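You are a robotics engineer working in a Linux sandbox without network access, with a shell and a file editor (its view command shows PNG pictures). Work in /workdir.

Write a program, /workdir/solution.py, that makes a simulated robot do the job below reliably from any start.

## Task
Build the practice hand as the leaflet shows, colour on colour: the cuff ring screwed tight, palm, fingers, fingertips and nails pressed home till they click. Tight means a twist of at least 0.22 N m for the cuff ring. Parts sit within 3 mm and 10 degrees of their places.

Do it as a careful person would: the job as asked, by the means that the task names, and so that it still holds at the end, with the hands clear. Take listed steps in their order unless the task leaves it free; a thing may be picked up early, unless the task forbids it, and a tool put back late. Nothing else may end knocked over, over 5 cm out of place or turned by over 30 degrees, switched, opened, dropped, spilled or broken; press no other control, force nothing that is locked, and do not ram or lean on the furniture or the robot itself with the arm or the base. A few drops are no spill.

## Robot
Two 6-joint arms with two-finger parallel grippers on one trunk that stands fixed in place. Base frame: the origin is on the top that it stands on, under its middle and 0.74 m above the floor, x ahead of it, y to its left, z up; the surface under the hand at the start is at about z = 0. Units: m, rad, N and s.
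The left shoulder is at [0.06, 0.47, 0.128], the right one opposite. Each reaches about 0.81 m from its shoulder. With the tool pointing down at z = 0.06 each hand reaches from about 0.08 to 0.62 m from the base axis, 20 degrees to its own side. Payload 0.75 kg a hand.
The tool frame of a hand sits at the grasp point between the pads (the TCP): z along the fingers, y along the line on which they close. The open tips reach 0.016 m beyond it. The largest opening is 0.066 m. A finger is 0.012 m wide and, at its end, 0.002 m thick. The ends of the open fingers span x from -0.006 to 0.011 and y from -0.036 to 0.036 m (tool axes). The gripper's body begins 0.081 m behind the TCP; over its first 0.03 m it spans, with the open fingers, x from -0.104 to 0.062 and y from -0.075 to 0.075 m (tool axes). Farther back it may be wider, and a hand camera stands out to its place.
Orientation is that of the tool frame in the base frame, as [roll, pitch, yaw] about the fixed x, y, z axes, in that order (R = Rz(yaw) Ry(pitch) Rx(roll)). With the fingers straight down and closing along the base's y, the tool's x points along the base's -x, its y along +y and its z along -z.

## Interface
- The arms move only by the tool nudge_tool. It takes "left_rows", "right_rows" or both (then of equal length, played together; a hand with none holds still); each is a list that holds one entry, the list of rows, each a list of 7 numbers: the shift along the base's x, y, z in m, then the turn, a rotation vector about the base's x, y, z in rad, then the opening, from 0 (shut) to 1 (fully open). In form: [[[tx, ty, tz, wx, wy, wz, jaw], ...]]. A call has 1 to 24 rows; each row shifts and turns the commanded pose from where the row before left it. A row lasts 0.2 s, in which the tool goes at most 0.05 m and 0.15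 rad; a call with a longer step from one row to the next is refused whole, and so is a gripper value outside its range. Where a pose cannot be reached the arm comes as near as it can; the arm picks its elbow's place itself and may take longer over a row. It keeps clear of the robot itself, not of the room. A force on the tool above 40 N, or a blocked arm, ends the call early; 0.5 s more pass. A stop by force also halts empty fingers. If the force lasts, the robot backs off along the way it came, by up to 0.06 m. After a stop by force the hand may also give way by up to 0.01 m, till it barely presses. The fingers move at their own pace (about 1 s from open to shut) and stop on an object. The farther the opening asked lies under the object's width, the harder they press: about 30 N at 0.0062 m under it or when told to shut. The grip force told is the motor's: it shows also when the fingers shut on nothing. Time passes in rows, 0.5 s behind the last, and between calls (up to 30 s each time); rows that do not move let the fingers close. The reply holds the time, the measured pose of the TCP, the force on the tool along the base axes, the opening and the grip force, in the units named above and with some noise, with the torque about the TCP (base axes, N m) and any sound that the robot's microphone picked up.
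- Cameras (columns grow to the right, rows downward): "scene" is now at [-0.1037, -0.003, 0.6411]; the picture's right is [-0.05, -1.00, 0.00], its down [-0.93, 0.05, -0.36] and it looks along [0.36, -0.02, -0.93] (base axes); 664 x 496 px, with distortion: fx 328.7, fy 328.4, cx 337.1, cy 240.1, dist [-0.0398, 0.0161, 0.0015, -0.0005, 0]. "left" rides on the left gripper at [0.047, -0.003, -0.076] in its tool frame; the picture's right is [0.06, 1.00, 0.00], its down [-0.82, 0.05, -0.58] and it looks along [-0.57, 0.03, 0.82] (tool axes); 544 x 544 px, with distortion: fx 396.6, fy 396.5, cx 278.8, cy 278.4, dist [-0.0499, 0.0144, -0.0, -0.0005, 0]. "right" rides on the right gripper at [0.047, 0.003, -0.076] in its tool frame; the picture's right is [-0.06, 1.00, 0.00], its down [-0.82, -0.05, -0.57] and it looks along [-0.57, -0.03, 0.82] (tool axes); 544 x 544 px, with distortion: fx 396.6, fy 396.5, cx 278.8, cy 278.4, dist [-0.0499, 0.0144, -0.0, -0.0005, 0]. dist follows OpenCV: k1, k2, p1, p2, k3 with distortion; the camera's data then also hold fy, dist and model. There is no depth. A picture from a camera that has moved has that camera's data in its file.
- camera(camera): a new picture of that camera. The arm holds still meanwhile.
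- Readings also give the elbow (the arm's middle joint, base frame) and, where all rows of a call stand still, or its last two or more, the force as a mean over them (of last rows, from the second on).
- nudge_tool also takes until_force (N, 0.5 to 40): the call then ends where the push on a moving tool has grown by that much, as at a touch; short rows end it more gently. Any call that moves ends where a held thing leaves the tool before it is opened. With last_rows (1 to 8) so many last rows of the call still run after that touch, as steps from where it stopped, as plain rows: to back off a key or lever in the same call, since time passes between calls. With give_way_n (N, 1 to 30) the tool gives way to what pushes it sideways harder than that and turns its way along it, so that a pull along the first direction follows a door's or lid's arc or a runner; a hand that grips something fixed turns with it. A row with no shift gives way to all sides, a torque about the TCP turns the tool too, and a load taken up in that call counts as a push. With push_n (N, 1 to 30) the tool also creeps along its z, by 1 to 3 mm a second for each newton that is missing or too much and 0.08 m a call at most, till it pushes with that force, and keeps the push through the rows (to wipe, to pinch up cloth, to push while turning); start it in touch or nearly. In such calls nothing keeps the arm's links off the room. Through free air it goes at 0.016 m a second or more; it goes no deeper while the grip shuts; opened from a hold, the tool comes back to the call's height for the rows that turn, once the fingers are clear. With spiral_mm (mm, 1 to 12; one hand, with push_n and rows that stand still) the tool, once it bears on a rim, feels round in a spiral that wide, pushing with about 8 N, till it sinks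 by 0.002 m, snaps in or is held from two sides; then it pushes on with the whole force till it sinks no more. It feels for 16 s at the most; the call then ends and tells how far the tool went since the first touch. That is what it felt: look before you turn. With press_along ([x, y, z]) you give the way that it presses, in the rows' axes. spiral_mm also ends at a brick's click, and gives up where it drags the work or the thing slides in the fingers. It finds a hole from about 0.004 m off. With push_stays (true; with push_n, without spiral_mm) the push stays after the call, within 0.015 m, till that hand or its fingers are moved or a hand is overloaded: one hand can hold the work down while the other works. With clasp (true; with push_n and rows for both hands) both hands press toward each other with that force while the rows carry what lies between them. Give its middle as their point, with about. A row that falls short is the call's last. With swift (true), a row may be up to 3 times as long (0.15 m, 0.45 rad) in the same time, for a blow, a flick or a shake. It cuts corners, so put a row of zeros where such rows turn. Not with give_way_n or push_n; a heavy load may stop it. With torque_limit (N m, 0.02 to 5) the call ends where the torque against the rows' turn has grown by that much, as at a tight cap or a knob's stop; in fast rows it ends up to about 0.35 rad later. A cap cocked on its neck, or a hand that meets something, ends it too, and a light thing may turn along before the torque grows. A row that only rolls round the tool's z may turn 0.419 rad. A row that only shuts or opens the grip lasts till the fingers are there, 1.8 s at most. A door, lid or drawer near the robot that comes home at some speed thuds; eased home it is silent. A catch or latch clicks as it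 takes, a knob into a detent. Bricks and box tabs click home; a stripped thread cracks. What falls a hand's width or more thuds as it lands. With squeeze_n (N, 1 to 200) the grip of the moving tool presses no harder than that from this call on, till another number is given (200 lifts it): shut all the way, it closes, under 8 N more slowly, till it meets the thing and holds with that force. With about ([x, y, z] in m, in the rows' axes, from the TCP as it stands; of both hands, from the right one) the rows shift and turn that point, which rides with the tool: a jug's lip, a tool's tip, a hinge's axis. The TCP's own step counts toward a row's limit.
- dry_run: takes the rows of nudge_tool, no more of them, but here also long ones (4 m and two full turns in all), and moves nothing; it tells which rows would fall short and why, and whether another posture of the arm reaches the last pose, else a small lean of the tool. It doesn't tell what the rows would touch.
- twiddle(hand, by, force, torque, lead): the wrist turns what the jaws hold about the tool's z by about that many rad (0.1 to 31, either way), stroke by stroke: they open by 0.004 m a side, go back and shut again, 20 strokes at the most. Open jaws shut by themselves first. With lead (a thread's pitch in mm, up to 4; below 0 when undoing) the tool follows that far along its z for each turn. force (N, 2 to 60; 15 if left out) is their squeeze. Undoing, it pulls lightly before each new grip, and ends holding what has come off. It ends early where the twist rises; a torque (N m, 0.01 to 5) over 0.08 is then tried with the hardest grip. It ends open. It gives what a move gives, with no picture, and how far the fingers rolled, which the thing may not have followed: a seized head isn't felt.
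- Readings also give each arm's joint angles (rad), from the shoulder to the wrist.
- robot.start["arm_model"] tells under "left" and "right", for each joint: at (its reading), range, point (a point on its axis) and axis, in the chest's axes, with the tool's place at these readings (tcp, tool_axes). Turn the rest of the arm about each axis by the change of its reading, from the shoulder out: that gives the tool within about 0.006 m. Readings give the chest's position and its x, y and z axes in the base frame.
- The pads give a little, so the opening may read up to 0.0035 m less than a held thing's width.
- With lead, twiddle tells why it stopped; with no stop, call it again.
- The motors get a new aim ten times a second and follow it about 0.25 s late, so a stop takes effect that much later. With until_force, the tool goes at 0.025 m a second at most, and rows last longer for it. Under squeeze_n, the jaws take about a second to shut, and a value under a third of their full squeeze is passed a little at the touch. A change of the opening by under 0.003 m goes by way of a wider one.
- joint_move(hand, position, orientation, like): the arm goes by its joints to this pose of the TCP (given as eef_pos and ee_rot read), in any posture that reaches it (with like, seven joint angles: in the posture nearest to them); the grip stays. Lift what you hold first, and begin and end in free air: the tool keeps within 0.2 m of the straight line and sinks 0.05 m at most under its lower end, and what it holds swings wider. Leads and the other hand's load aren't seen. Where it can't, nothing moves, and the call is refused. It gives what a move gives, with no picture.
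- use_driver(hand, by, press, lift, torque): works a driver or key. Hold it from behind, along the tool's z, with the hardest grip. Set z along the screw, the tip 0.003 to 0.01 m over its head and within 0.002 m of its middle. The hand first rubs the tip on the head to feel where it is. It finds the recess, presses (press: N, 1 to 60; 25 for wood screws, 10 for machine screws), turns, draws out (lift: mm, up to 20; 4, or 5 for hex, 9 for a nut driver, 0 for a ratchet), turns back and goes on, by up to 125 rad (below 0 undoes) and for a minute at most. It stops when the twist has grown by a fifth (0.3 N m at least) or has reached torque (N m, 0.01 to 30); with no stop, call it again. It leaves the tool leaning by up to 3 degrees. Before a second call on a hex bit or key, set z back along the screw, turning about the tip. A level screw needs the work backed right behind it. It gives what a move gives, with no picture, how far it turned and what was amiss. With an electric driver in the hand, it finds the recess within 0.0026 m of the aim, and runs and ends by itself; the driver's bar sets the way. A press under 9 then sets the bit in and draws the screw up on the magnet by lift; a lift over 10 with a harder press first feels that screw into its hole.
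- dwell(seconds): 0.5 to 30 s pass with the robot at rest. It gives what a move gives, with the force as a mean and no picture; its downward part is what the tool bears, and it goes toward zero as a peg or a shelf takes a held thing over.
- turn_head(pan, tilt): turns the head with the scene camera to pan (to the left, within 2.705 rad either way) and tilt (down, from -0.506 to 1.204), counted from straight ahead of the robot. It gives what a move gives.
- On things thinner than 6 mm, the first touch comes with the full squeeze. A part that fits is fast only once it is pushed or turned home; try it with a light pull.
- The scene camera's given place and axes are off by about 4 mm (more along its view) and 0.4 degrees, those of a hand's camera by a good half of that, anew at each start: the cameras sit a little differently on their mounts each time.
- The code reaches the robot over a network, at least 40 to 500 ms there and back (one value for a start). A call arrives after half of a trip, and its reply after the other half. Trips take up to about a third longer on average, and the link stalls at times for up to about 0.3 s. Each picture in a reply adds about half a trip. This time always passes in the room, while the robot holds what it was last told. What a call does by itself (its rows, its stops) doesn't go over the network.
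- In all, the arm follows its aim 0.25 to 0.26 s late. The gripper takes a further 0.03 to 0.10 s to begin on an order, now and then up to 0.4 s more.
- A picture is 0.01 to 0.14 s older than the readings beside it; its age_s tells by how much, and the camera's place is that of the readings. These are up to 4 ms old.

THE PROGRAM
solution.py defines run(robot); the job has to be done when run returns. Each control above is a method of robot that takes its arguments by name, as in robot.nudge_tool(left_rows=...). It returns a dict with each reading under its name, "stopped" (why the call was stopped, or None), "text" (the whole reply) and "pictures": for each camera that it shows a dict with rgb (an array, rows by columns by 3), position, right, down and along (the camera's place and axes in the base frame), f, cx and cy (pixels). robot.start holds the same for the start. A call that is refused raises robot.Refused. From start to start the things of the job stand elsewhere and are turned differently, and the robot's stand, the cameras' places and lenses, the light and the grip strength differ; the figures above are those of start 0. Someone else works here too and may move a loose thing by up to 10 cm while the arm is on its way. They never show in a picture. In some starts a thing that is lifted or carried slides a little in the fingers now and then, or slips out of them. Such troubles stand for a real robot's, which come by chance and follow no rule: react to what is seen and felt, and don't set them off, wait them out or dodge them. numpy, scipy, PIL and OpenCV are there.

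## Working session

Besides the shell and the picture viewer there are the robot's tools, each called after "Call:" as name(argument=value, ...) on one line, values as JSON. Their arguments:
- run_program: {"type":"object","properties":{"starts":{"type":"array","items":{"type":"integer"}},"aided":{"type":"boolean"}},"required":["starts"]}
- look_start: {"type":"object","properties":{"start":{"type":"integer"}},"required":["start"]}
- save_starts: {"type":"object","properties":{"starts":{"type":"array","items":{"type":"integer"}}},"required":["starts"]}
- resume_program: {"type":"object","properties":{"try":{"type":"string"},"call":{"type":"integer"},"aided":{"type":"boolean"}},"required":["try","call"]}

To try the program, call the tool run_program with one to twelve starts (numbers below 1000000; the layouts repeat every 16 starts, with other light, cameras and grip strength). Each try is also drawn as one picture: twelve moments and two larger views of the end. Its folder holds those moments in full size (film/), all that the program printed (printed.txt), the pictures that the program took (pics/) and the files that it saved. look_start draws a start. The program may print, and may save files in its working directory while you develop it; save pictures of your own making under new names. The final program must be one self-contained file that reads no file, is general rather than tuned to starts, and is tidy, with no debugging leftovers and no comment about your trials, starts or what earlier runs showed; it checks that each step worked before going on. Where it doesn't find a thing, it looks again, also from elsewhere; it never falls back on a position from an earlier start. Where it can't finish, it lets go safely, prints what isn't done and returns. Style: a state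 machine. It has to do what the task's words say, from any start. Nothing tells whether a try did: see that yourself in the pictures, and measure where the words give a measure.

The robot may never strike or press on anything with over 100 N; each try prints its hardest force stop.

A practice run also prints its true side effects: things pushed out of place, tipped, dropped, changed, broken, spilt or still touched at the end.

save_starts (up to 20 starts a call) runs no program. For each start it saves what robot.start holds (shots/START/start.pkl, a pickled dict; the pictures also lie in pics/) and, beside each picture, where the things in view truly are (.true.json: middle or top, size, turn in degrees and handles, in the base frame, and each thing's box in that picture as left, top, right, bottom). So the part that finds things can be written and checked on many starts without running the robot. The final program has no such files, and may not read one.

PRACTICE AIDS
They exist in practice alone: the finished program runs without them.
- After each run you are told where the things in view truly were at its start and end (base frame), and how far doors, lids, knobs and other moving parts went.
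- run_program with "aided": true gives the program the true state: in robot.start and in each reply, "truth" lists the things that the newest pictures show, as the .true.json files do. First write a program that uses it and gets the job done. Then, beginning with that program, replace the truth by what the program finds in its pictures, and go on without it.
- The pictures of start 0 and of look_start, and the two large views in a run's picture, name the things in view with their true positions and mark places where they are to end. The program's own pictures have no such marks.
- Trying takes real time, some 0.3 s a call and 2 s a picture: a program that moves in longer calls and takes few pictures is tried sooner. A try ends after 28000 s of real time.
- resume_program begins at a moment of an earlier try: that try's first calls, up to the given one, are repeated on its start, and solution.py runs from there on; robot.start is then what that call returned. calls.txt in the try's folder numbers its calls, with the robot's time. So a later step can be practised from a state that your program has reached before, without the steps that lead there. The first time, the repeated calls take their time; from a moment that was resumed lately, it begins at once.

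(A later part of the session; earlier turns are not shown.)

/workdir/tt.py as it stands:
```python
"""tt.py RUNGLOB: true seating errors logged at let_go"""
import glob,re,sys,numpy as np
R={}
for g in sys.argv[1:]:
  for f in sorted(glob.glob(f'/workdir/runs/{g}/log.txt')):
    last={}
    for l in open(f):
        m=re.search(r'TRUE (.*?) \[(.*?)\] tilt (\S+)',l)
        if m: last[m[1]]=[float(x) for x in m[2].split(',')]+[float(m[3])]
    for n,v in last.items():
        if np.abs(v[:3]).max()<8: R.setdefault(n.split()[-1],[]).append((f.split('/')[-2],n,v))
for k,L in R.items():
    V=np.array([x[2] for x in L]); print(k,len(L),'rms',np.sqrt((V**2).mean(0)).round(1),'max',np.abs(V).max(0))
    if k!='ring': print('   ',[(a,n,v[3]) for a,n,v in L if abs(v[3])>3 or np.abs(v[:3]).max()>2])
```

```bash
cd /workdir && head -30 solution.py && ls runs | tail -5 && wc -l src/*.py
```

```text
import sys; sys.path.insert(0,'/workdir')
import dev
def run(robot): dev.drive(robot,calls=1400)
050_start1062
050_start1063
050_start1067
050_start1070
050_start1074
    97 src/a_geo.py
   248 src/b_shape.py
   319 src/c_see.py
   313 src/d_arm.py
   251 src/e_world.py
   246 src/f_space.py
   466 src/g_plan.py
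   295 src/h_find.py
    87 src/i_move.py
   256 src/j_survey.py
   504 src/k_work.py
   225 src/l_job.py
  3307 total
```

Call:
run_program(starts=[1075,1076,1080,1081,1082,1083,1084,1085,1086,1087], aided=true)

```text
start 1075: the program ran to its end; ended at 1125 s after 819 calls; force stops 0; side effects: none; picture: runs/051_start1075/film.png
truly, at the start (base frame, m): practice hand base middle [0.272, 0.008, 0.019], turned -141.0 degrees; wrist piece middle [0.145, 0.127, 0.025], turned 6.0 degrees; cuff ring middle [0.156, -0.235, 0.008], turned 127.0 degrees; palm piece middle [0.228, -0.476, 0.055], turned 117.0 degrees; red-banded finger middle [0.469, 0.326, 0.019], turned -142.0 degrees; red-banded fingertip middle [0.354, 0.22, 0.018], turned 85.0 degrees; red nail tip middle [0.229, -0.23, 0.03], turned -90.0 degrees; yellow-banded finger middle [0.018, 0.294, 0.025], turned -117.0 degrees; yellow-banded fingertip middle [-0.004, 0.186, 0.02], turned 48.0 degrees; yellow nail tip middle [0.23, -0.326, 0.03], turned -90.0 degrees; green-banded finger middle [0.339, 0.259, 0.009], turned 83.0 degrees; green-banded fingertip middle [0.105, 0.256, 0.022], turned 88.0 degrees; green nail tip middle [0.23, -0.182, 0.03], turned -90.0 degrees; blue-banded finger middle [0.362, 0.408, 0.026], turned -139.0 degrees; blue-banded fingertip middle [0.283, 0.421, 0.021], turned -31.0 degrees; blue nail tip middle [0.23, -0.134, 0.03], turned -90.0 degrees
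truly, at the end (base frame, m): practice hand base middle [0.273, 0.006, 0.019], turned -79.0 degrees; wrist piece middle [0.273, 0.006, 0.05], turned -79.0 degrees; cuff ring middle [0.273, 0.006, 0.026], turned -12.0 degrees; palm piece middle [0.271, 0.022, 0.117], turned -79.0 degrees; red-banded finger middle [0.26, 0.073, 0.131], turned -79.0 degrees; red-banded fingertip middle [0.26, 0.076, 0.159], turned -78.0 degrees; red nail tip middle [0.253, 0.076, 0.172], turned -79.0 degrees; yellow-banded finger middle [0.266, 0.042, 0.183], turned -79.0 degrees; yellow-banded fingertip middle [0.266, 0.044, 0.219], turned -79.0 degrees; yellow nail tip middle [0.26, 0.043, 0.234], turned -78.0 degrees; green-banded finger middle [0.271, 0.017, 0.189], turned -80.0 degrees; green-banded fingertip middle [0.271, 0.018, 0.229], turned -79.0 degrees; green nail tip middle [0.265, 0.017, 0.246], turned -79.0 degrees; blue-banded finger middle [0.276, -0.008, 0.184], turned -80.0 degrees; blue-banded fingertip middle [0.276, -0.009, 0.221], turned -80.0 degrees; blue nail tip middle [0.27, -0.01, 0.237], turned -80.0 degrees
 seated 18 owed 0 tight True {'the wrist': 0, 'the ring': 0, 'the palm': 0, 'the purple finger': 0, 'the blue finger': 0, 'the yellow finger': 0, 'the red finger': 0, 'the green finger': 1, 'the purple tip': 0, 'the blue tip': 0, 'the green tip': 0, 'the yellow tip': 0, 'the red tip': 0, 'the yellow nail': 0, 'the purple nail': 0, 'the blue nail': 0, 'the green nail': 0, 'the red nail': 1, 'clearing the hands': 28} 819 calls 1323 s

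start 1076: the program ran to its end; ended at 1042 s after 694 calls; force stops 0; side effects: none; picture: runs/051_start1076/film.png
truly, at the start (base frame, m): practice hand base middle [0.225, -0.026, 0.019], turned 4.0 degrees; wrist piece middle [0.056, 0.197, 0.025], turned 24.0 degrees; cuff ring middle [0.03, -0.125, 0.008], turned -166.0 degrees; palm piece middle [0.36, -0.161, 0.055], turned 85.0 degrees; red-banded finger middle [0.37, 0.229, 0.019], turned -7.0 degrees; red-banded fingertip middle [0.291, 0.223, 0.028], turned -101.0 degrees; red nail tip middle [0.216, -0.295, 0.03], turned -89.0 degrees; yellow-banded finger middle [0.162, 0.073, 0.025], turned -55.0 degrees; yellow-banded fingertip middle [0.083, 0.291, 0.02], turned -168.0 degrees; yellow nail tip middle [0.218, -0.391, 0.03], turned -89.0 degrees; green-banded finger middle [0.279, 0.09, 0.027], turned 35.0 degrees; green-banded fingertip middle [0.373, 0.073, 0.022], turned -144.0 degrees; green nail tip middle [0.216, -0.247, 0.03], turned -89.0 degrees; blue-banded finger middle [0.352, -0.071, 0.026], turned 156.0 degrees; blue-banded fingertip middle [0.323, 0.316, 0.008], turned -80.0 degrees; blue nail tip middle [0.215, -0.199, 0.03], turned -89.0 degrees
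truly, at the end (base frame, m): practice hand base middle [0.225, -0.028, 0.019], turned -31.0 degrees; wrist piece middle [0.225, -0.029, 0.05], turned -31.0 degrees; cuff ring middle [0.225, -0.028, 0.026], turned -130.0 degrees; palm piece middle [0.212, -0.019, 0.117], turned -32.0 degrees; red-banded finger middle [0.167, 0.007, 0.131], turned -31.0 degrees; red-banded fingertip middle [0.165, 0.009, 0.159], turned -33.0 degrees; red nail tip middle [0.161, 0.003, 0.173], turned -33.0 degrees; yellow-banded finger middle [0.194, -0.01, 0.183], turned -31.0 degrees; yellow-banded fingertip middle [0.192, -0.008, 0.219], turned -31.0 degrees; yellow nail tip middle [0.19, -0.014, 0.234], turned -31.0 degrees; green-banded finger middle [0.216, -0.023, 0.189], turned -32.0 degrees; green-banded fingertip middle [0.215, -0.022, 0.229], turned -31.0 degrees; green nail tip middle [0.213, -0.028, 0.246], turned -30.0 degrees; blue-banded finger middle [0.237, -0.036, 0.184], turned -32.0 degrees; blue-banded fingertip middle [0.238, -0.037, 0.221], turned -32.0 degrees; blue nail tip middle [0.235, -0.041, 0.237], turned -31.0 degrees
 seated 18 owed 0 tight True {'the wrist': 0, 'the ring': 0, 'the palm': 0, 'the purple finger': 0, 'the red finger': 0, 'the blue finger': 0, 'the yellow finger': 0, 'the green finger': 0, 'the purple tip': 0, 'the blue tip': 0, 'the green tip': 0, 'the yellow tip': 0, 'the red tip': 0, 'the yellow nail': 0, 'the purple nail': 0, 'the blue nail': 0, 'the green nail': 0, 'the red nail': 0, 'clearing the hands': 28} 694 calls 1270 s

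start 1080: the program ran to its end; ended at 1225 s after 772 calls; force stops 0; side effects: none; picture: runs/051_start1080/film.png
truly, at the start (base frame, m): practice hand base middle [0.211, 0.017, 0.019], turned 8.0 degrees; wrist piece middle [0.059, 0.199, 0.025], turned -80.0 degrees; cuff ring middle [0.075, -0.132, 0.008], turned -136.0 degrees; palm piece middle [0.331, -0.139, 0.055], turned -2.0 degrees; red-banded finger middle [0.119, 0.254, 0.019], turned -90.0 degrees; red-banded fingertip middle [0.189, 0.464, 0.018], turned 10.0 degrees; red nail tip middle [0.236, -0.224, 0.03], turned -57.0 degrees; yellow-banded finger middle [0.318, 0.435, 0.025], turned 70.0 degrees; yellow-banded fingertip middle [0.162, 0.347, 0.02], turned -74.0 degrees; yellow nail tip middle [0.289, -0.304, 0.03], turned -57.0 degrees; green-banded finger middle [0.353, 0.049, 0.027], turned 158.0 degrees; green-banded fingertip middle [0.263, 0.289, 0.032], turned -130.0 degrees; green nail tip middle [0.209, -0.184, 0.03], turned -57.0 degrees; blue-banded finger middle [0.257, 0.126, 0.026], turned 134.0 degrees; blue-banded fingertip middle [0.098, 0.026, 0.021], turned 69.0 degrees; blue nail tip middle [0.183, -0.144, 0.03], turned -57.0 degrees
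truly, at the end (base frame, m): practice hand base middle [0.209, 0.016, 0.019], turned 37.0 degrees; wrist piece middle [0.208, 0.016, 0.05], turned 37.0 degrees; cuff ring middle [0.209, 0.016, 0.026], turned -56.0 degrees; palm piece middle [0.195, 0.008, 0.117], turned 37.0 degrees; red-banded finger middle [0.154, -0.025, 0.131], turned 37.0 degrees; red-banded fingertip middle [0.152, -0.027, 0.159], turned 37.0 degrees; red nail tip middle [0.156, -0.031, 0.173], turned 39.0 degrees; yellow-banded finger middle [0.179, -0.006, 0.183], turned 38.0 degrees; yellow-banded fingertip middle [0.178, -0.007, 0.219], turned 37.0 degrees; yellow nail tip middle [0.181, -0.012, 0.235], turned 37.0 degrees; green-banded finger middle [0.2, 0.01, 0.189], turned 37.0 degrees; green-banded fingertip middle [0.199, 0.009, 0.229], turned 37.0 degrees; green nail tip middle [0.203, 0.005, 0.247], turned 37.0 degrees; blue-banded finger middle [0.22, 0.025, 0.184], turned 37.0 degrees; blue-banded fingertip middle [0.221, 0.026, 0.221], turned 36.0 degrees; blue nail tip middle [0.224, 0.021, 0.237], turned 36.0 degrees
 seated 18 owed 0 tight True {'the wrist': 0, 'the ring': 0, 'the palm': 0, 'the purple finger': 0, 'the blue finger': 0, 'the yellow finger': 0, 'the green finger': 0, 'the red finger': 0, 'the red tip': 0, 'the yellow tip': 0, 'the purple tip': 0, 'the green tip': 0, 'the blue tip': 0, 'the purple nail': 0, 'the blue nail': 0, 'the green nail': 0, 'the yellow nail': 0, 'the red nail': 0, 'clearing the hands': 28} 772 calls 1444 s

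start 1081: the program ran to its end; ended at 1267 s after 799 calls; force stops 0; side effects: none; picture: runs/051_start1081/film.png
truly, at the start (base frame, m): practice hand base middle [0.195, -0.003, 0.019], turned 180.0 degrees; wrist piece middle [0.34, -0.045, 0.025], turned -81.0 degrees; cuff ring middle [0.091, -0.22, 0.008], turned -178.0 degrees; palm piece middle [0.321, -0.241, 0.055], turned 39.0 degrees; red-banded finger middle [0.358, 0.074, 0.019], turned 80.0 degrees; red-banded fingertip middle [0.437, 0.331, 0.018], turned -159.0 degrees; red nail tip middle [0.203, -0.23, 0.03], turned -81.0 degrees; yellow-banded finger middle [0.325, 0.234, 0.025], turned -90.0 degrees; yellow-banded fingertip middle [0.335, 0.392, 0.02], turned -135.0 degrees; yellow nail tip middle [0.217, -0.325, 0.03], turned -81.0 degrees; green-banded finger middle [0.003, 0.111, 0.027], turned -86.0 degrees; green-banded fingertip middle [0.153, 0.129, 0.022], turned -80.0 degrees; green nail tip middle [0.196, -0.183, 0.03], turned -81.0 degrees; blue-banded finger middle [0.127, 0.288, 0.026], turned 88.0 degrees; blue-banded fingertip middle [0.215, 0.357, 0.03], turned 145.0 degrees; blue nail tip middle [0.189, -0.135, 0.03], turned -81.0 degrees
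truly, at the end (base frame, m): practice hand base middle [0.196, -0.004, 0.019], turned 15.0 degrees; wrist piece middle [0.195, -0.004, 0.05], turned 15.0 degrees; cuff ring middle [0.196, -0.004, 0.026], turned 55.0 degrees; palm piece middle [0.18, -0.007, 0.117], turned 15.0 degrees; red-banded finger middle [0.13, -0.021, 0.131], turned 15.0 degrees; red-banded fingertip middle [0.127, -0.022, 0.159], turned 15.0 degrees; red nail tip middle [0.13, -0.028, 0.173], turned 15.0 degrees; yellow-banded finger middle [0.16, -0.013, 0.183], turned 15.0 degrees; yellow-banded fingertip middle [0.158, -0.014, 0.219], turned 14.0 degrees; yellow nail tip middle [0.16, -0.019, 0.234], turned 12.0 degrees; green-banded finger middle [0.185, -0.007, 0.189], turned 14.0 degrees; green-banded fingertip middle [0.184, -0.007, 0.229], turned 15.0 degrees; green nail tip middle [0.186, -0.013, 0.246], turned 14.0 degrees; blue-banded finger middle [0.209, 0.0, 0.184], turned 15.0 degrees; blue-banded fingertip middle [0.21, 0.0, 0.221], turned 16.0 degrees; blue nail tip middle [0.212, -0.006, 0.238], turned 15.0 degrees
 seated 18 owed 0 tight True {'the wrist': 0, 'the ring': 0, 'the palm': 0, 'the green finger': 0, 'the purple finger': 0, 'the blue finger': 0, 'the yellow finger': 0, 'the red finger': 0, 'the purple tip': 0, 'the red tip': 0, 'the blue tip': 0, 'the yellow tip': 0, 'the green tip': 0, 'the purple nail': 2, 'the blue nail': 0, 'the green nail': 0, 'the yellow nail': 0, 'the red nail': 0, 'clearing the hands': 28} 799 calls 1460 s

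start 1082: the program ran to its end; ended at 1325 s after 865 calls; force stops 0; side effects: none; picture: runs/051_start1082/film.png
truly, at the start (base frame, m): practice hand base middle [0.298, 0.005, 0.019], turned 52.0 degrees; wrist piece middle [0.101, 0.191, 0.025], turned -48.0 degrees; cuff ring middle [0.027, -0.16, 0.008], turned 116.0 degrees; palm piece middle [0.367, -0.291, 0.013], turned -108.0 degrees; red-banded finger middle [0.339, 0.416, 0.019], turned 73.0 degrees; red-banded fingertip middle [0.419, 0.253, 0.018], turned 0.0 degrees; red nail tip middle [0.187, -0.256, 0.03], turned -90.0 degrees; yellow-banded finger middle [0.13, 0.056, 0.025], turned -77.0 degrees; yellow-banded fingertip middle [0.189, 0.379, 0.02], turned 87.0 degrees; yellow nail tip middle [0.188, -0.352, 0.03], turned -90.0 degrees; green-banded finger middle [0.112, 0.299, 0.027], turned -157.0 degrees; green-banded fingertip middle [0.335, 0.163, 0.022], turned 112.0 degrees; green nail tip middle [0.187, -0.208, 0.03], turned -90.0 degrees; blue-banded finger middle [0.111, -0.05, 0.026], turned 151.0 degrees; blue-banded fingertip middle [0.16, 0.01, 0.021], turned -170.0 degrees; blue nail tip middle [0.187, -0.16, 0.03], turned -90.0 degrees
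truly, at the end (base frame, m): practice hand base middle [0.298, 0.006, 0.019], turned 23.0 degrees; wrist piece middle [0.298, 0.006, 0.05], turned 24.0 degrees; cuff ring middle [0.298, 0.006, 0.026], turned 80.0 degrees; palm piece middle [0.283, 0.001, 0.117], turned 23.0 degrees; red-banded finger middle [0.235, -0.021, 0.131], turned 23.0 degrees; red-banded fingertip middle [0.233, -0.022, 0.159], turned 24.0 degrees; red nail tip middle [0.235, -0.028, 0.172], turned 24.0 degrees; yellow-banded finger middle [0.265, -0.008, 0.183], turned 23.0 degrees; yellow-banded fingertip middle [0.263, -0.009, 0.219], turned 24.0 degrees; yellow nail tip middle [0.264, -0.015, 0.234], turned 25.0 degrees; green-banded finger middle [0.288, 0.002, 0.189], turned 23.0 degrees; green-banded fingertip middle [0.287, 0.001, 0.229], turned 23.0 degrees; green nail tip middle [0.29, -0.004, 0.246], turned 22.0 degrees; blue-banded finger middle [0.311, 0.011, 0.184], turned 22.0 degrees; blue-banded fingertip middle [0.312, 0.012, 0.221], turned 22.0 degrees; blue nail tip middle [0.314, 0.007, 0.238], turned 22.0 degrees
 seated 18 owed 0 tight True {'the wrist': 0, 'the ring': 0, 'the palm': 1, 'the purple finger': 0, 'the blue finger': 0, 'the green finger': 0, 'the yellow finger': 0, 'the red finger': 0, 'the purple tip': 0, 'the green tip': 0, 'the blue tip': 0, 'the yellow tip': 0, 'the red tip': 0, 'the purple nail': 1, 'the blue nail': 0, 'the green nail': 0, 'the yellow nail': 0, 'the red nail': 0, 'finding the purple nail': 3, 'clearing the hands': 28} 865 calls 1502 s

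start 1083: the program ran to its end; ended at 1434 s after 814 calls; force stops 0; side effects: none; picture: runs/051_start1083/film.png
truly, at the start (base frame, m): practice hand base middle [0.21, -0.086, 0.019], turned -89.0 degrees; wrist piece middle [0.084, 0.143, 0.025], turned 101.0 degrees; cuff ring middle [0.111, -0.294, 0.008], turned -179.0 degrees; palm piece middle [0.406, -0.345, 0.013], turned -137.0 degrees; red-banded finger middle [0.322, -0.143, 0.019], turned -125.0 degrees; red-banded fingertip middle [0.421, 0.235, 0.018], turned 45.0 degrees; red nail tip middle [0.244, -0.317, 0.03], turned -93.0 degrees; yellow-banded finger middle [0.414, 0.294, 0.025], turned -93.0 degrees; yellow-banded fingertip middle [0.367, 0.04, 0.02], turned 71.0 degrees; yellow nail tip middle [0.239, -0.413, 0.03], turned -93.0 degrees; green-banded finger middle [0.153, 0.019, 0.027], turned 98.0 degrees; green-banded fingertip middle [0.177, 0.116, 0.032], turned 38.0 degrees; green nail tip middle [0.247, -0.269, 0.03], turned -93.0 degrees; blue-banded finger middle [0.287, 0.31, 0.036], turned -164.0 degrees; blue-banded fingertip middle [0.089, -0.027, 0.021], turned 5.0 degrees; blue nail tip middle [0.25, -0.221, 0.03], turned -93.0 degrees
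truly, at the end (base frame, m): practice hand base middle [0.21, -0.088, 0.019], turned -29.0 degrees; wrist piece middle [0.21, -0.087, 0.05], turned -29.0 degrees; cuff ring middle [0.21, -0.088, 0.026], turned 129.0 degrees; palm piece middle [0.197, -0.079, 0.117], turned -29.0 degrees; red-banded finger middle [0.151, -0.054, 0.131], turned -29.0 degrees; red-banded fingertip middle [0.148, -0.053, 0.159], turned -29.0 degrees; red nail tip middle [0.144, -0.058, 0.172], turned -30.0 degrees; yellow-banded finger middle [0.179, -0.07, 0.183], turned -30.0 degrees; yellow-banded fingertip middle [0.177, -0.069, 0.219], turned -29.0 degrees; yellow nail tip middle [0.173, -0.073, 0.234], turned -30.0 degrees; green-banded finger middle [0.201, -0.082, 0.189], turned -29.0 degrees; green-banded fingertip middle [0.2, -0.082, 0.229], turned -29.0 degrees; green nail tip middle [0.198, -0.087, 0.246], turned -29.0 degrees; blue-banded finger middle [0.223, -0.094, 0.184], turned -37.0 degrees; blue-banded fingertip middle [0.224, -0.095, 0.221], turned -34.0 degrees; blue nail tip middle [0.22, -0.1, 0.237], turned -34.0 degrees
 seated 18 owed 0 tight True {'the wrist': 0, 'the ring': 0, 'the palm': 2, 'the purple finger': 0, 'the blue finger': 0, 'the green finger': 0, 'the yellow finger': 0, 'the red finger': 0, 'the purple tip': 0, 'the green tip': 0, 'the blue tip': 1, 'the yellow tip': 0, 'the red tip': 0, 'the purple nail': 0, 'the green nail': 0, 'the blue nail': 0, 'the yellow nail': 0, 'the red nail': 0, 'clearing the hands': 28} 814 calls 1547 s

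start 1084: the program ran to its end; ended at 1515 s after 812 calls; force stops 0; side effects: none; picture: runs/051_start1084/film.png
truly, at the start (base frame, m): practice hand base middle [0.092, -0.229, 0.019], turned 93.0 degrees; wrist piece middle [0.137, 0.161, 0.025], turned 122.0 degrees; cuff ring middle [0.388, -0.252, 0.008], turned 116.0 degrees; palm piece middle [0.362, -0.392, 0.014], turned 72.0 degrees; red-banded finger middle [0.359, 0.318, 0.019], turned 48.0 degrees; red-banded fingertip middle [0.053, 0.227, 0.018], turned -162.0 degrees; red nail tip middle [0.199, -0.276, 0.03], turned -91.0 degrees; yellow-banded finger middle [0.387, 0.374, 0.025], turned -21.0 degrees; yellow-banded fingertip middle [0.237, -0.009, 0.02], turned 88.0 degrees; yellow nail tip middle [0.197, -0.372, 0.03], turned -91.0 degrees; green-banded finger middle [0.121, -0.001, 0.027], turned 130.0 degrees; green-banded fingertip middle [0.067, 0.184, 0.022], turned 4.0 degrees; green nail tip middle [0.2, -0.228, 0.03], turned -91.0 degrees; blue-banded finger middle [0.178, -0.012, 0.026], turned 60.0 degrees; blue-banded fingertip middle [0.138, 0.343, 0.021], turned 100.0 degrees; blue nail tip middle [0.201, -0.18, 0.03], turned -91.0 degrees
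truly, at the end (base frame, m): practice hand base middle [0.091, -0.233, 0.019], turned -84.0 degrees; wrist piece middle [0.091, -0.232, 0.05], turned -85.0 degrees; cuff ring middle [0.091, -0.233, 0.026], turned -29.0 degrees; palm piece middle [0.091, -0.217, 0.117], turned -85.0 degrees; red-banded finger middle [0.085, -0.164, 0.131], turned -86.0 degrees; red-banded fingertip middle [0.085, -0.162, 0.159], turned -83.0 degrees; red nail tip middle [0.079, -0.162, 0.174], turned -82.0 degrees; yellow-banded finger middle [0.088, -0.196, 0.183], turned -86.0 degrees; yellow-banded fingertip middle [0.088, -0.194, 0.219], turned -85.0 degrees; yellow nail tip middle [0.082, -0.194, 0.235], turned -84.0 degrees; green-banded finger middle [0.09, -0.222, 0.189], turned -85.0 degrees; green-banded fingertip middle [0.09, -0.221, 0.229], turned -85.0 degrees; green nail tip middle [0.084, -0.222, 0.246], turned -86.0 degrees; blue-banded finger middle [0.092, -0.247, 0.184], turned -85.0 degrees; blue-banded fingertip middle [0.093, -0.248, 0.221], turned -84.0 degrees; blue nail tip middle [0.087, -0.249, 0.238], turned -84.0 degrees
 seated 18 owed 0 tight True {'the wrist': 0, 'the ring': 0, 'the palm': 0, 'the purple finger': 0, 'the blue finger': 0, 'the yellow finger': 0, 'the green finger': 0, 'the red finger': 0, 'the green tip': 0, 'the purple tip': 0, 'the blue tip': 1, 'the yellow tip': 0, 'the red tip': 0, 'the yellow nail': 0, 'the purple nail': 0, 'the blue nail': 0, 'the green nail': 0, 'the red nail': 0, 'clearing the hands': 28} 812 calls 1582 s

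start 1085: the program ran to its end; ended at 1065 s after 750 calls; force stops 0; side effects: none; picture: runs/051_start1085/film.png
truly, at the start (base frame, m): practice hand base middle [0.224, 0.016, 0.019], turned 167.0 degrees; wrist piece middle [0.269, 0.457, 0.025], turned -34.0 degrees; cuff ring middle [-0.007, -0.17, 0.008], turned 152.0 degrees; palm piece middle [0.25, -0.321, 0.065], turned -169.0 degrees; red-banded finger middle [0.145, 0.13, 0.019], turned 134.0 degrees; red-banded fingertip middle [0.18, 0.247, 0.028], turned -180.0 degrees; red nail tip middle [0.173, -0.242, 0.03], turned -95.0 degrees; yellow-banded finger middle [0.186, 0.368, 0.035], turned 95.0 degrees; yellow-banded fingertip middle [0.001, 0.327, 0.02], turned 51.0 degrees; yellow nail tip middle [0.164, -0.338, 0.03], turned -95.0 degrees; green-banded finger middle [0.212, 0.303, 0.037], turned -73.0 degrees; green-banded fingertip middle [-0.006, 0.259, 0.022], turned -28.0 degrees; green nail tip middle [0.178, -0.195, 0.03], turned -95.0 degrees; blue-banded finger middle [0.065, 0.088, 0.026], turned -31.0 degrees; blue-banded fingertip middle [0.069, 0.037, 0.021], turned 76.0 degrees; blue nail tip middle [0.182, -0.147, 0.03], turned -95.0 degrees
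truly, at the end (base frame, m): practice hand base middle [0.226, 0.018, 0.019], turned 19.0 degrees; wrist piece middle [0.227, 0.017, 0.05], turned 19.0 degrees; cuff ring middle [0.226, 0.018, 0.026], turned 45.0 degrees; palm piece middle [0.211, 0.013, 0.117], turned 19.0 degrees; red-banded finger middle [0.162, -0.005, 0.131], turned 18.0 degrees; red-banded fingertip middle [0.16, -0.006, 0.159], turned 19.0 degrees; red nail tip middle [0.162, -0.012, 0.172], turned 20.0 degrees; yellow-banded finger middle [0.192, 0.006, 0.183], turned 19.0 degrees; yellow-banded fingertip middle [0.19, 0.005, 0.219], turned 19.0 degrees; yellow nail tip middle [0.192, -0.001, 0.235], turned 22.0 degrees; green-banded finger middle [0.217, 0.014, 0.189], turned 18.0 degrees; green-banded fingertip middle [0.216, 0.014, 0.229], turned 19.0 degrees; green nail tip middle [0.217, 0.008, 0.246], turned 20.0 degrees; blue-banded finger middle [0.24, 0.022, 0.184], turned 18.0 degrees; blue-banded fingertip middle [0.241, 0.022, 0.221], turned 19.0 degrees; blue nail tip middle [0.244, 0.017, 0.237], turned 18.0 degrees
 seated 18 owed 0 tight True {'the wrist': 0, 'the ring': 0, 'the palm': 0, 'the purple finger': 0, 'the red finger': 0, 'the blue finger': 0, 'the green finger': 0, 'the yellow finger': 0, 'the blue tip': 1, 'the purple tip': 0, 'the green tip': 0, 'the yellow tip': 0, 'the red tip': 0, 'the purple nail': 0, 'the blue nail': 0, 'the green nail': 0, 'the yellow nail': 0, 'the red nail': 0, 'clearing the hands': 28} 750 calls 1301 s

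start 1086: the program ran to its end; ended at 1968 s after 1159 calls; force stops 0; side effects: none; picture: runs/051_start1086/film.png
truly, at the start (base frame, m): practice hand base middle [0.229, -0.015, 0.019], turned -87.0 degrees; wrist piece middle [0.017, 0.242, 0.025], turned 124.0 degrees; cuff ring middle [0.063, -0.283, 0.008], turned -13.0 degrees; palm piece middle [0.289, -0.287, 0.055], turned 49.0 degrees; red-banded finger middle [0.121, 0.047, 0.019], turned 84.0 degrees; red-banded fingertip middle [0.286, 0.156, 0.028], turned -65.0 degrees; red nail tip middle [0.156, -0.28, 0.03], turned -94.0 degrees; yellow-banded finger middle [0.179, 0.108, 0.025], turned 150.0 degrees; yellow-banded fingertip middle [0.165, 0.212, 0.008], turned 90.0 degrees; yellow nail tip middle [0.15, -0.375, 0.03], turned -94.0 degrees; green-banded finger middle [0.344, 0.092, 0.027], turned 177.0 degrees; green-banded fingertip middle [0.336, 0.432, 0.022], turned -109.0 degrees; green nail tip middle [0.16, -0.232, 0.03], turned -94.0 degrees; blue-banded finger middle [0.298, 0.078, 0.026], turned -153.0 degrees; blue-banded fingertip middle [0.058, 0.085, 0.021], turned 126.0 degrees; blue nail tip middle [0.164, -0.184, 0.03], turned -94.0 degrees
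truly, at the end (base frame, m): practice hand base middle [0.226, -0.019, 0.019], turned 47.0 degrees; wrist piece middle [0.226, -0.019, 0.05], turned 47.0 degrees; cuff ring middle [0.226, -0.019, 0.026], turned 20.0 degrees; palm piece middle [0.214, -0.03, 0.117], turned 47.0 degrees; red-banded finger middle [0.179, -0.069, 0.131], turned 47.0 degrees; red-banded fingertip middle [0.177, -0.071, 0.159], turned 47.0 degrees; red nail tip middle [0.182, -0.076, 0.172], turned 47.0 degrees; yellow-banded finger middle [0.201, -0.046, 0.183], turned 48.0 degrees; yellow-banded fingertip middle [0.199, -0.047, 0.219], turned 48.0 degrees; yellow nail tip middle [0.204, -0.051, 0.234], turned 52.0 degrees; green-banded finger middle [0.218, -0.027, 0.189], turned 47.0 degrees; green-banded fingertip middle [0.218, -0.028, 0.229], turned 47.0 degrees; green nail tip middle [0.222, -0.032, 0.246], turned 47.0 degrees; blue-banded finger middle [0.235, -0.009, 0.184], turned 47.0 degrees; blue-banded fingertip middle [0.236, -0.008, 0.221], turned 46.0 degrees; blue nail tip middle [0.24, -0.011, 0.238], turned 47.0 degrees
 seated 18 owed 0 tight True {'the wrist': 0, 'the ring': 0, 'the palm': 0, 'the purple finger': 0, 'the red finger': 0, 'the yellow finger': 0, 'the green finger': 0, 'the blue finger': 0, 'the purple tip': 0, 'the green tip': 0, 'the blue tip': 0, 'the yellow tip': 2.5, 'the red tip': 0, 'the purple nail': 0, 'the blue nail': 0, 'the green nail': 0, 'the yellow nail': 7, 'the red nail': 0, 'clearing the hands': 28} 1159 calls 2054 s

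start 1087: the program ran to its end; ended at 1107 s after 807 calls; force stops 0; side effects: none; picture: runs/051_start1087/film.png
truly, at the start (base frame, m): practice hand base middle [0.203, -0.024, 0.019], turned 91.0 degrees; wrist piece middle [0.061, 0.153, 0.025], turned -155.0 degrees; cuff ring middle [0.128, -0.218, 0.008], turned 164.0 degrees; palm piece middle [0.341, -0.055, 0.055], turned 26.0 degrees; red-banded finger middle [0.143, 0.346, 0.019], turned -120.0 degrees; red-banded fingertip middle [0.328, 0.31, 0.018], turned -121.0 degrees; red nail tip middle [0.301, -0.267, 0.03], turned -82.0 degrees; yellow-banded finger middle [0.093, 0.056, 0.025], turned -6.0 degrees; yellow-banded fingertip middle [0.37, 0.386, 0.02], turned 54.0 degrees; green-banded finger middle [0.132, 0.279, 0.027], turned -120.0 degrees; green-banded fingertip middle [0.206, 0.296, 0.032], turned -11.0 degrees; green nail tip middle [0.295, -0.219, 0.03], turned -82.0 degrees; blue-banded finger middle [0.363, 0.267, 0.026], turned -91.0 degrees; blue-banded fingertip middle [0.033, 0.225, 0.021], turned 28.0 degrees; blue nail tip middle [0.288, -0.172, 0.03], turned -82.0 degrees; purple-banded finger middle [0.338, 0.157, 0.02], turned -48.0 degrees
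truly, at the end (base frame, m): practice hand base middle [0.202, -0.026, 0.019], turned -32.0 degrees; wrist piece middle [0.203, -0.026, 0.05], turned -32.0 degrees; cuff ring middle [0.202, -0.026, 0.026], turned -180.0 degrees; palm piece middle [0.19, -0.017, 0.117], turned -32.0 degrees; red-banded finger middle [0.145, 0.01, 0.131], turned -32.0 degrees; red-banded fingertip middle [0.143, 0.012, 0.159], turned -31.0 degrees; red nail tip middle [0.14, 0.006, 0.173], turned -33.0 degrees; yellow-banded finger middle [0.172, -0.007, 0.183], turned -32.0 degrees; yellow-banded fingertip middle [0.17, -0.006, 0.219], turned -31.0 degrees; yellow nail tip middle [0.167, -0.01, 0.234], turned -31.0 degrees; green-banded finger middle [0.194, -0.02, 0.189], turned -32.0 degrees; green-banded fingertip middle [0.193, -0.02, 0.229], turned -32.0 degrees; green nail tip middle [0.19, -0.025, 0.247], turned -31.0 degrees; blue-banded finger middle [0.215, -0.034, 0.184], turned -32.0 degrees; blue-banded fingertip middle [0.216, -0.034, 0.221], turned -30.0 degrees; blue nail tip middle [0.213, -0.039, 0.238], turned -29.0 degrees
 seated 18 owed 0 tight True {'the wrist': 0, 'the ring': 0, 'the palm': 0, 'the purple finger': 0, 'the blue finger': 0, 'the yellow finger': 0, 'the green finger': 0, 'the red finger': 1, 'the purple tip': 1, 'the blue tip': 0, 'the green tip': 0, 'the yellow tip': 0, 'the red tip': 0, 'the yellow nail': 0, 'the purple nail': 0, 'the blue nail': 0, 'the green nail': 0, 'the red nail': 0, 'clearing the hands': 28} 807 calls 1367 s
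```

```bash
cd /workdir && python3 tt.py '051*' | tail -30
```

```text
wrist 10 rms [0.5 0.5 0.  0.6 0. ] max [1. 1. 0. 1. 0.]
    []
ring 10 rms [ 0.   0.   4.  91.7  0. ] max [  0.   0.   4. 168.   0.]
palm 10 rms [0.9 1.4 0.  0.4 0. ] max [1. 2. 0. 1. 0.]
    []
finger 40 rms [0.9 0.7 0.  1.5 0. ] max [2. 1. 0. 8. 0.]
    [('051_start1083', 'blue finger', -8.0)]
tip 40 rms [1.1 0.7 1.  1.2 0. ] max [2. 1. 1. 5. 0.]
    [('051_start1083', 'blue tip', -5.0)]
nail 40 rms [1.3 0.9 0.8 1.8 1.5] max [3. 3. 1. 5. 5.]
    [('051_start1083', 'blue nail', -5.0), ('051_start1084', 'yellow nail', 0.0), ('051_start1084', 'red nail', 2.0), ('051_start1086', 'yellow nail', 5.0)]
```

```bash
cd /workdir && grep -v '^\s*$' runs/051_start1086/printed.txt | grep -n -i 'setback\|nail\|tip' | head -60
```

```text
1: seated 18 owed 0 tight True {'the wrist': 0, 'the ring': 0, 'the palm': 0, 'the purple finger': 0, 'the red finger': 0, 'the yellow finger': 0, 'the green finger': 0, 'the blue finger': 0, 'the purple tip': 0, 'the green tip': 0, 'the blue tip': 0, 'the yellow tip': 2.5, 'the red tip': 0, 'the purple nail': 0, 'the blue nail': 0, 'the green nail': 0, 'the yellow nail': 7, 'the red nail': 0, 'clearing the hands': 28} 1159 calls 2054 s
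```

```bash
cd /workdir && ls runs/051_start1086 | head -20; grep -n -i 'setback' runs/051_start1086/log.txt | cut -c1-220; grep -n -i 'setback' runs/051_start108[1237]/log.txt | cut -c1-220
```

```text
calls.txt
cp_0069.pkl
cp_0088.pkl
cp_0117.pkl
cp_0152.pkl
cp_0173.pkl
cp_0196.pkl
cp_0222.pkl
cp_0262.pkl
cp_0293.pkl
cp_0320.pkl
cp_0351.pkl
cp_0386.pkl
cp_0425.pkl
cp_0457.pkl
cp_0485.pkl
cp_0514.pkl
cp_0517.pkl
cp_0544.pkl
cp_0569.pkl
```

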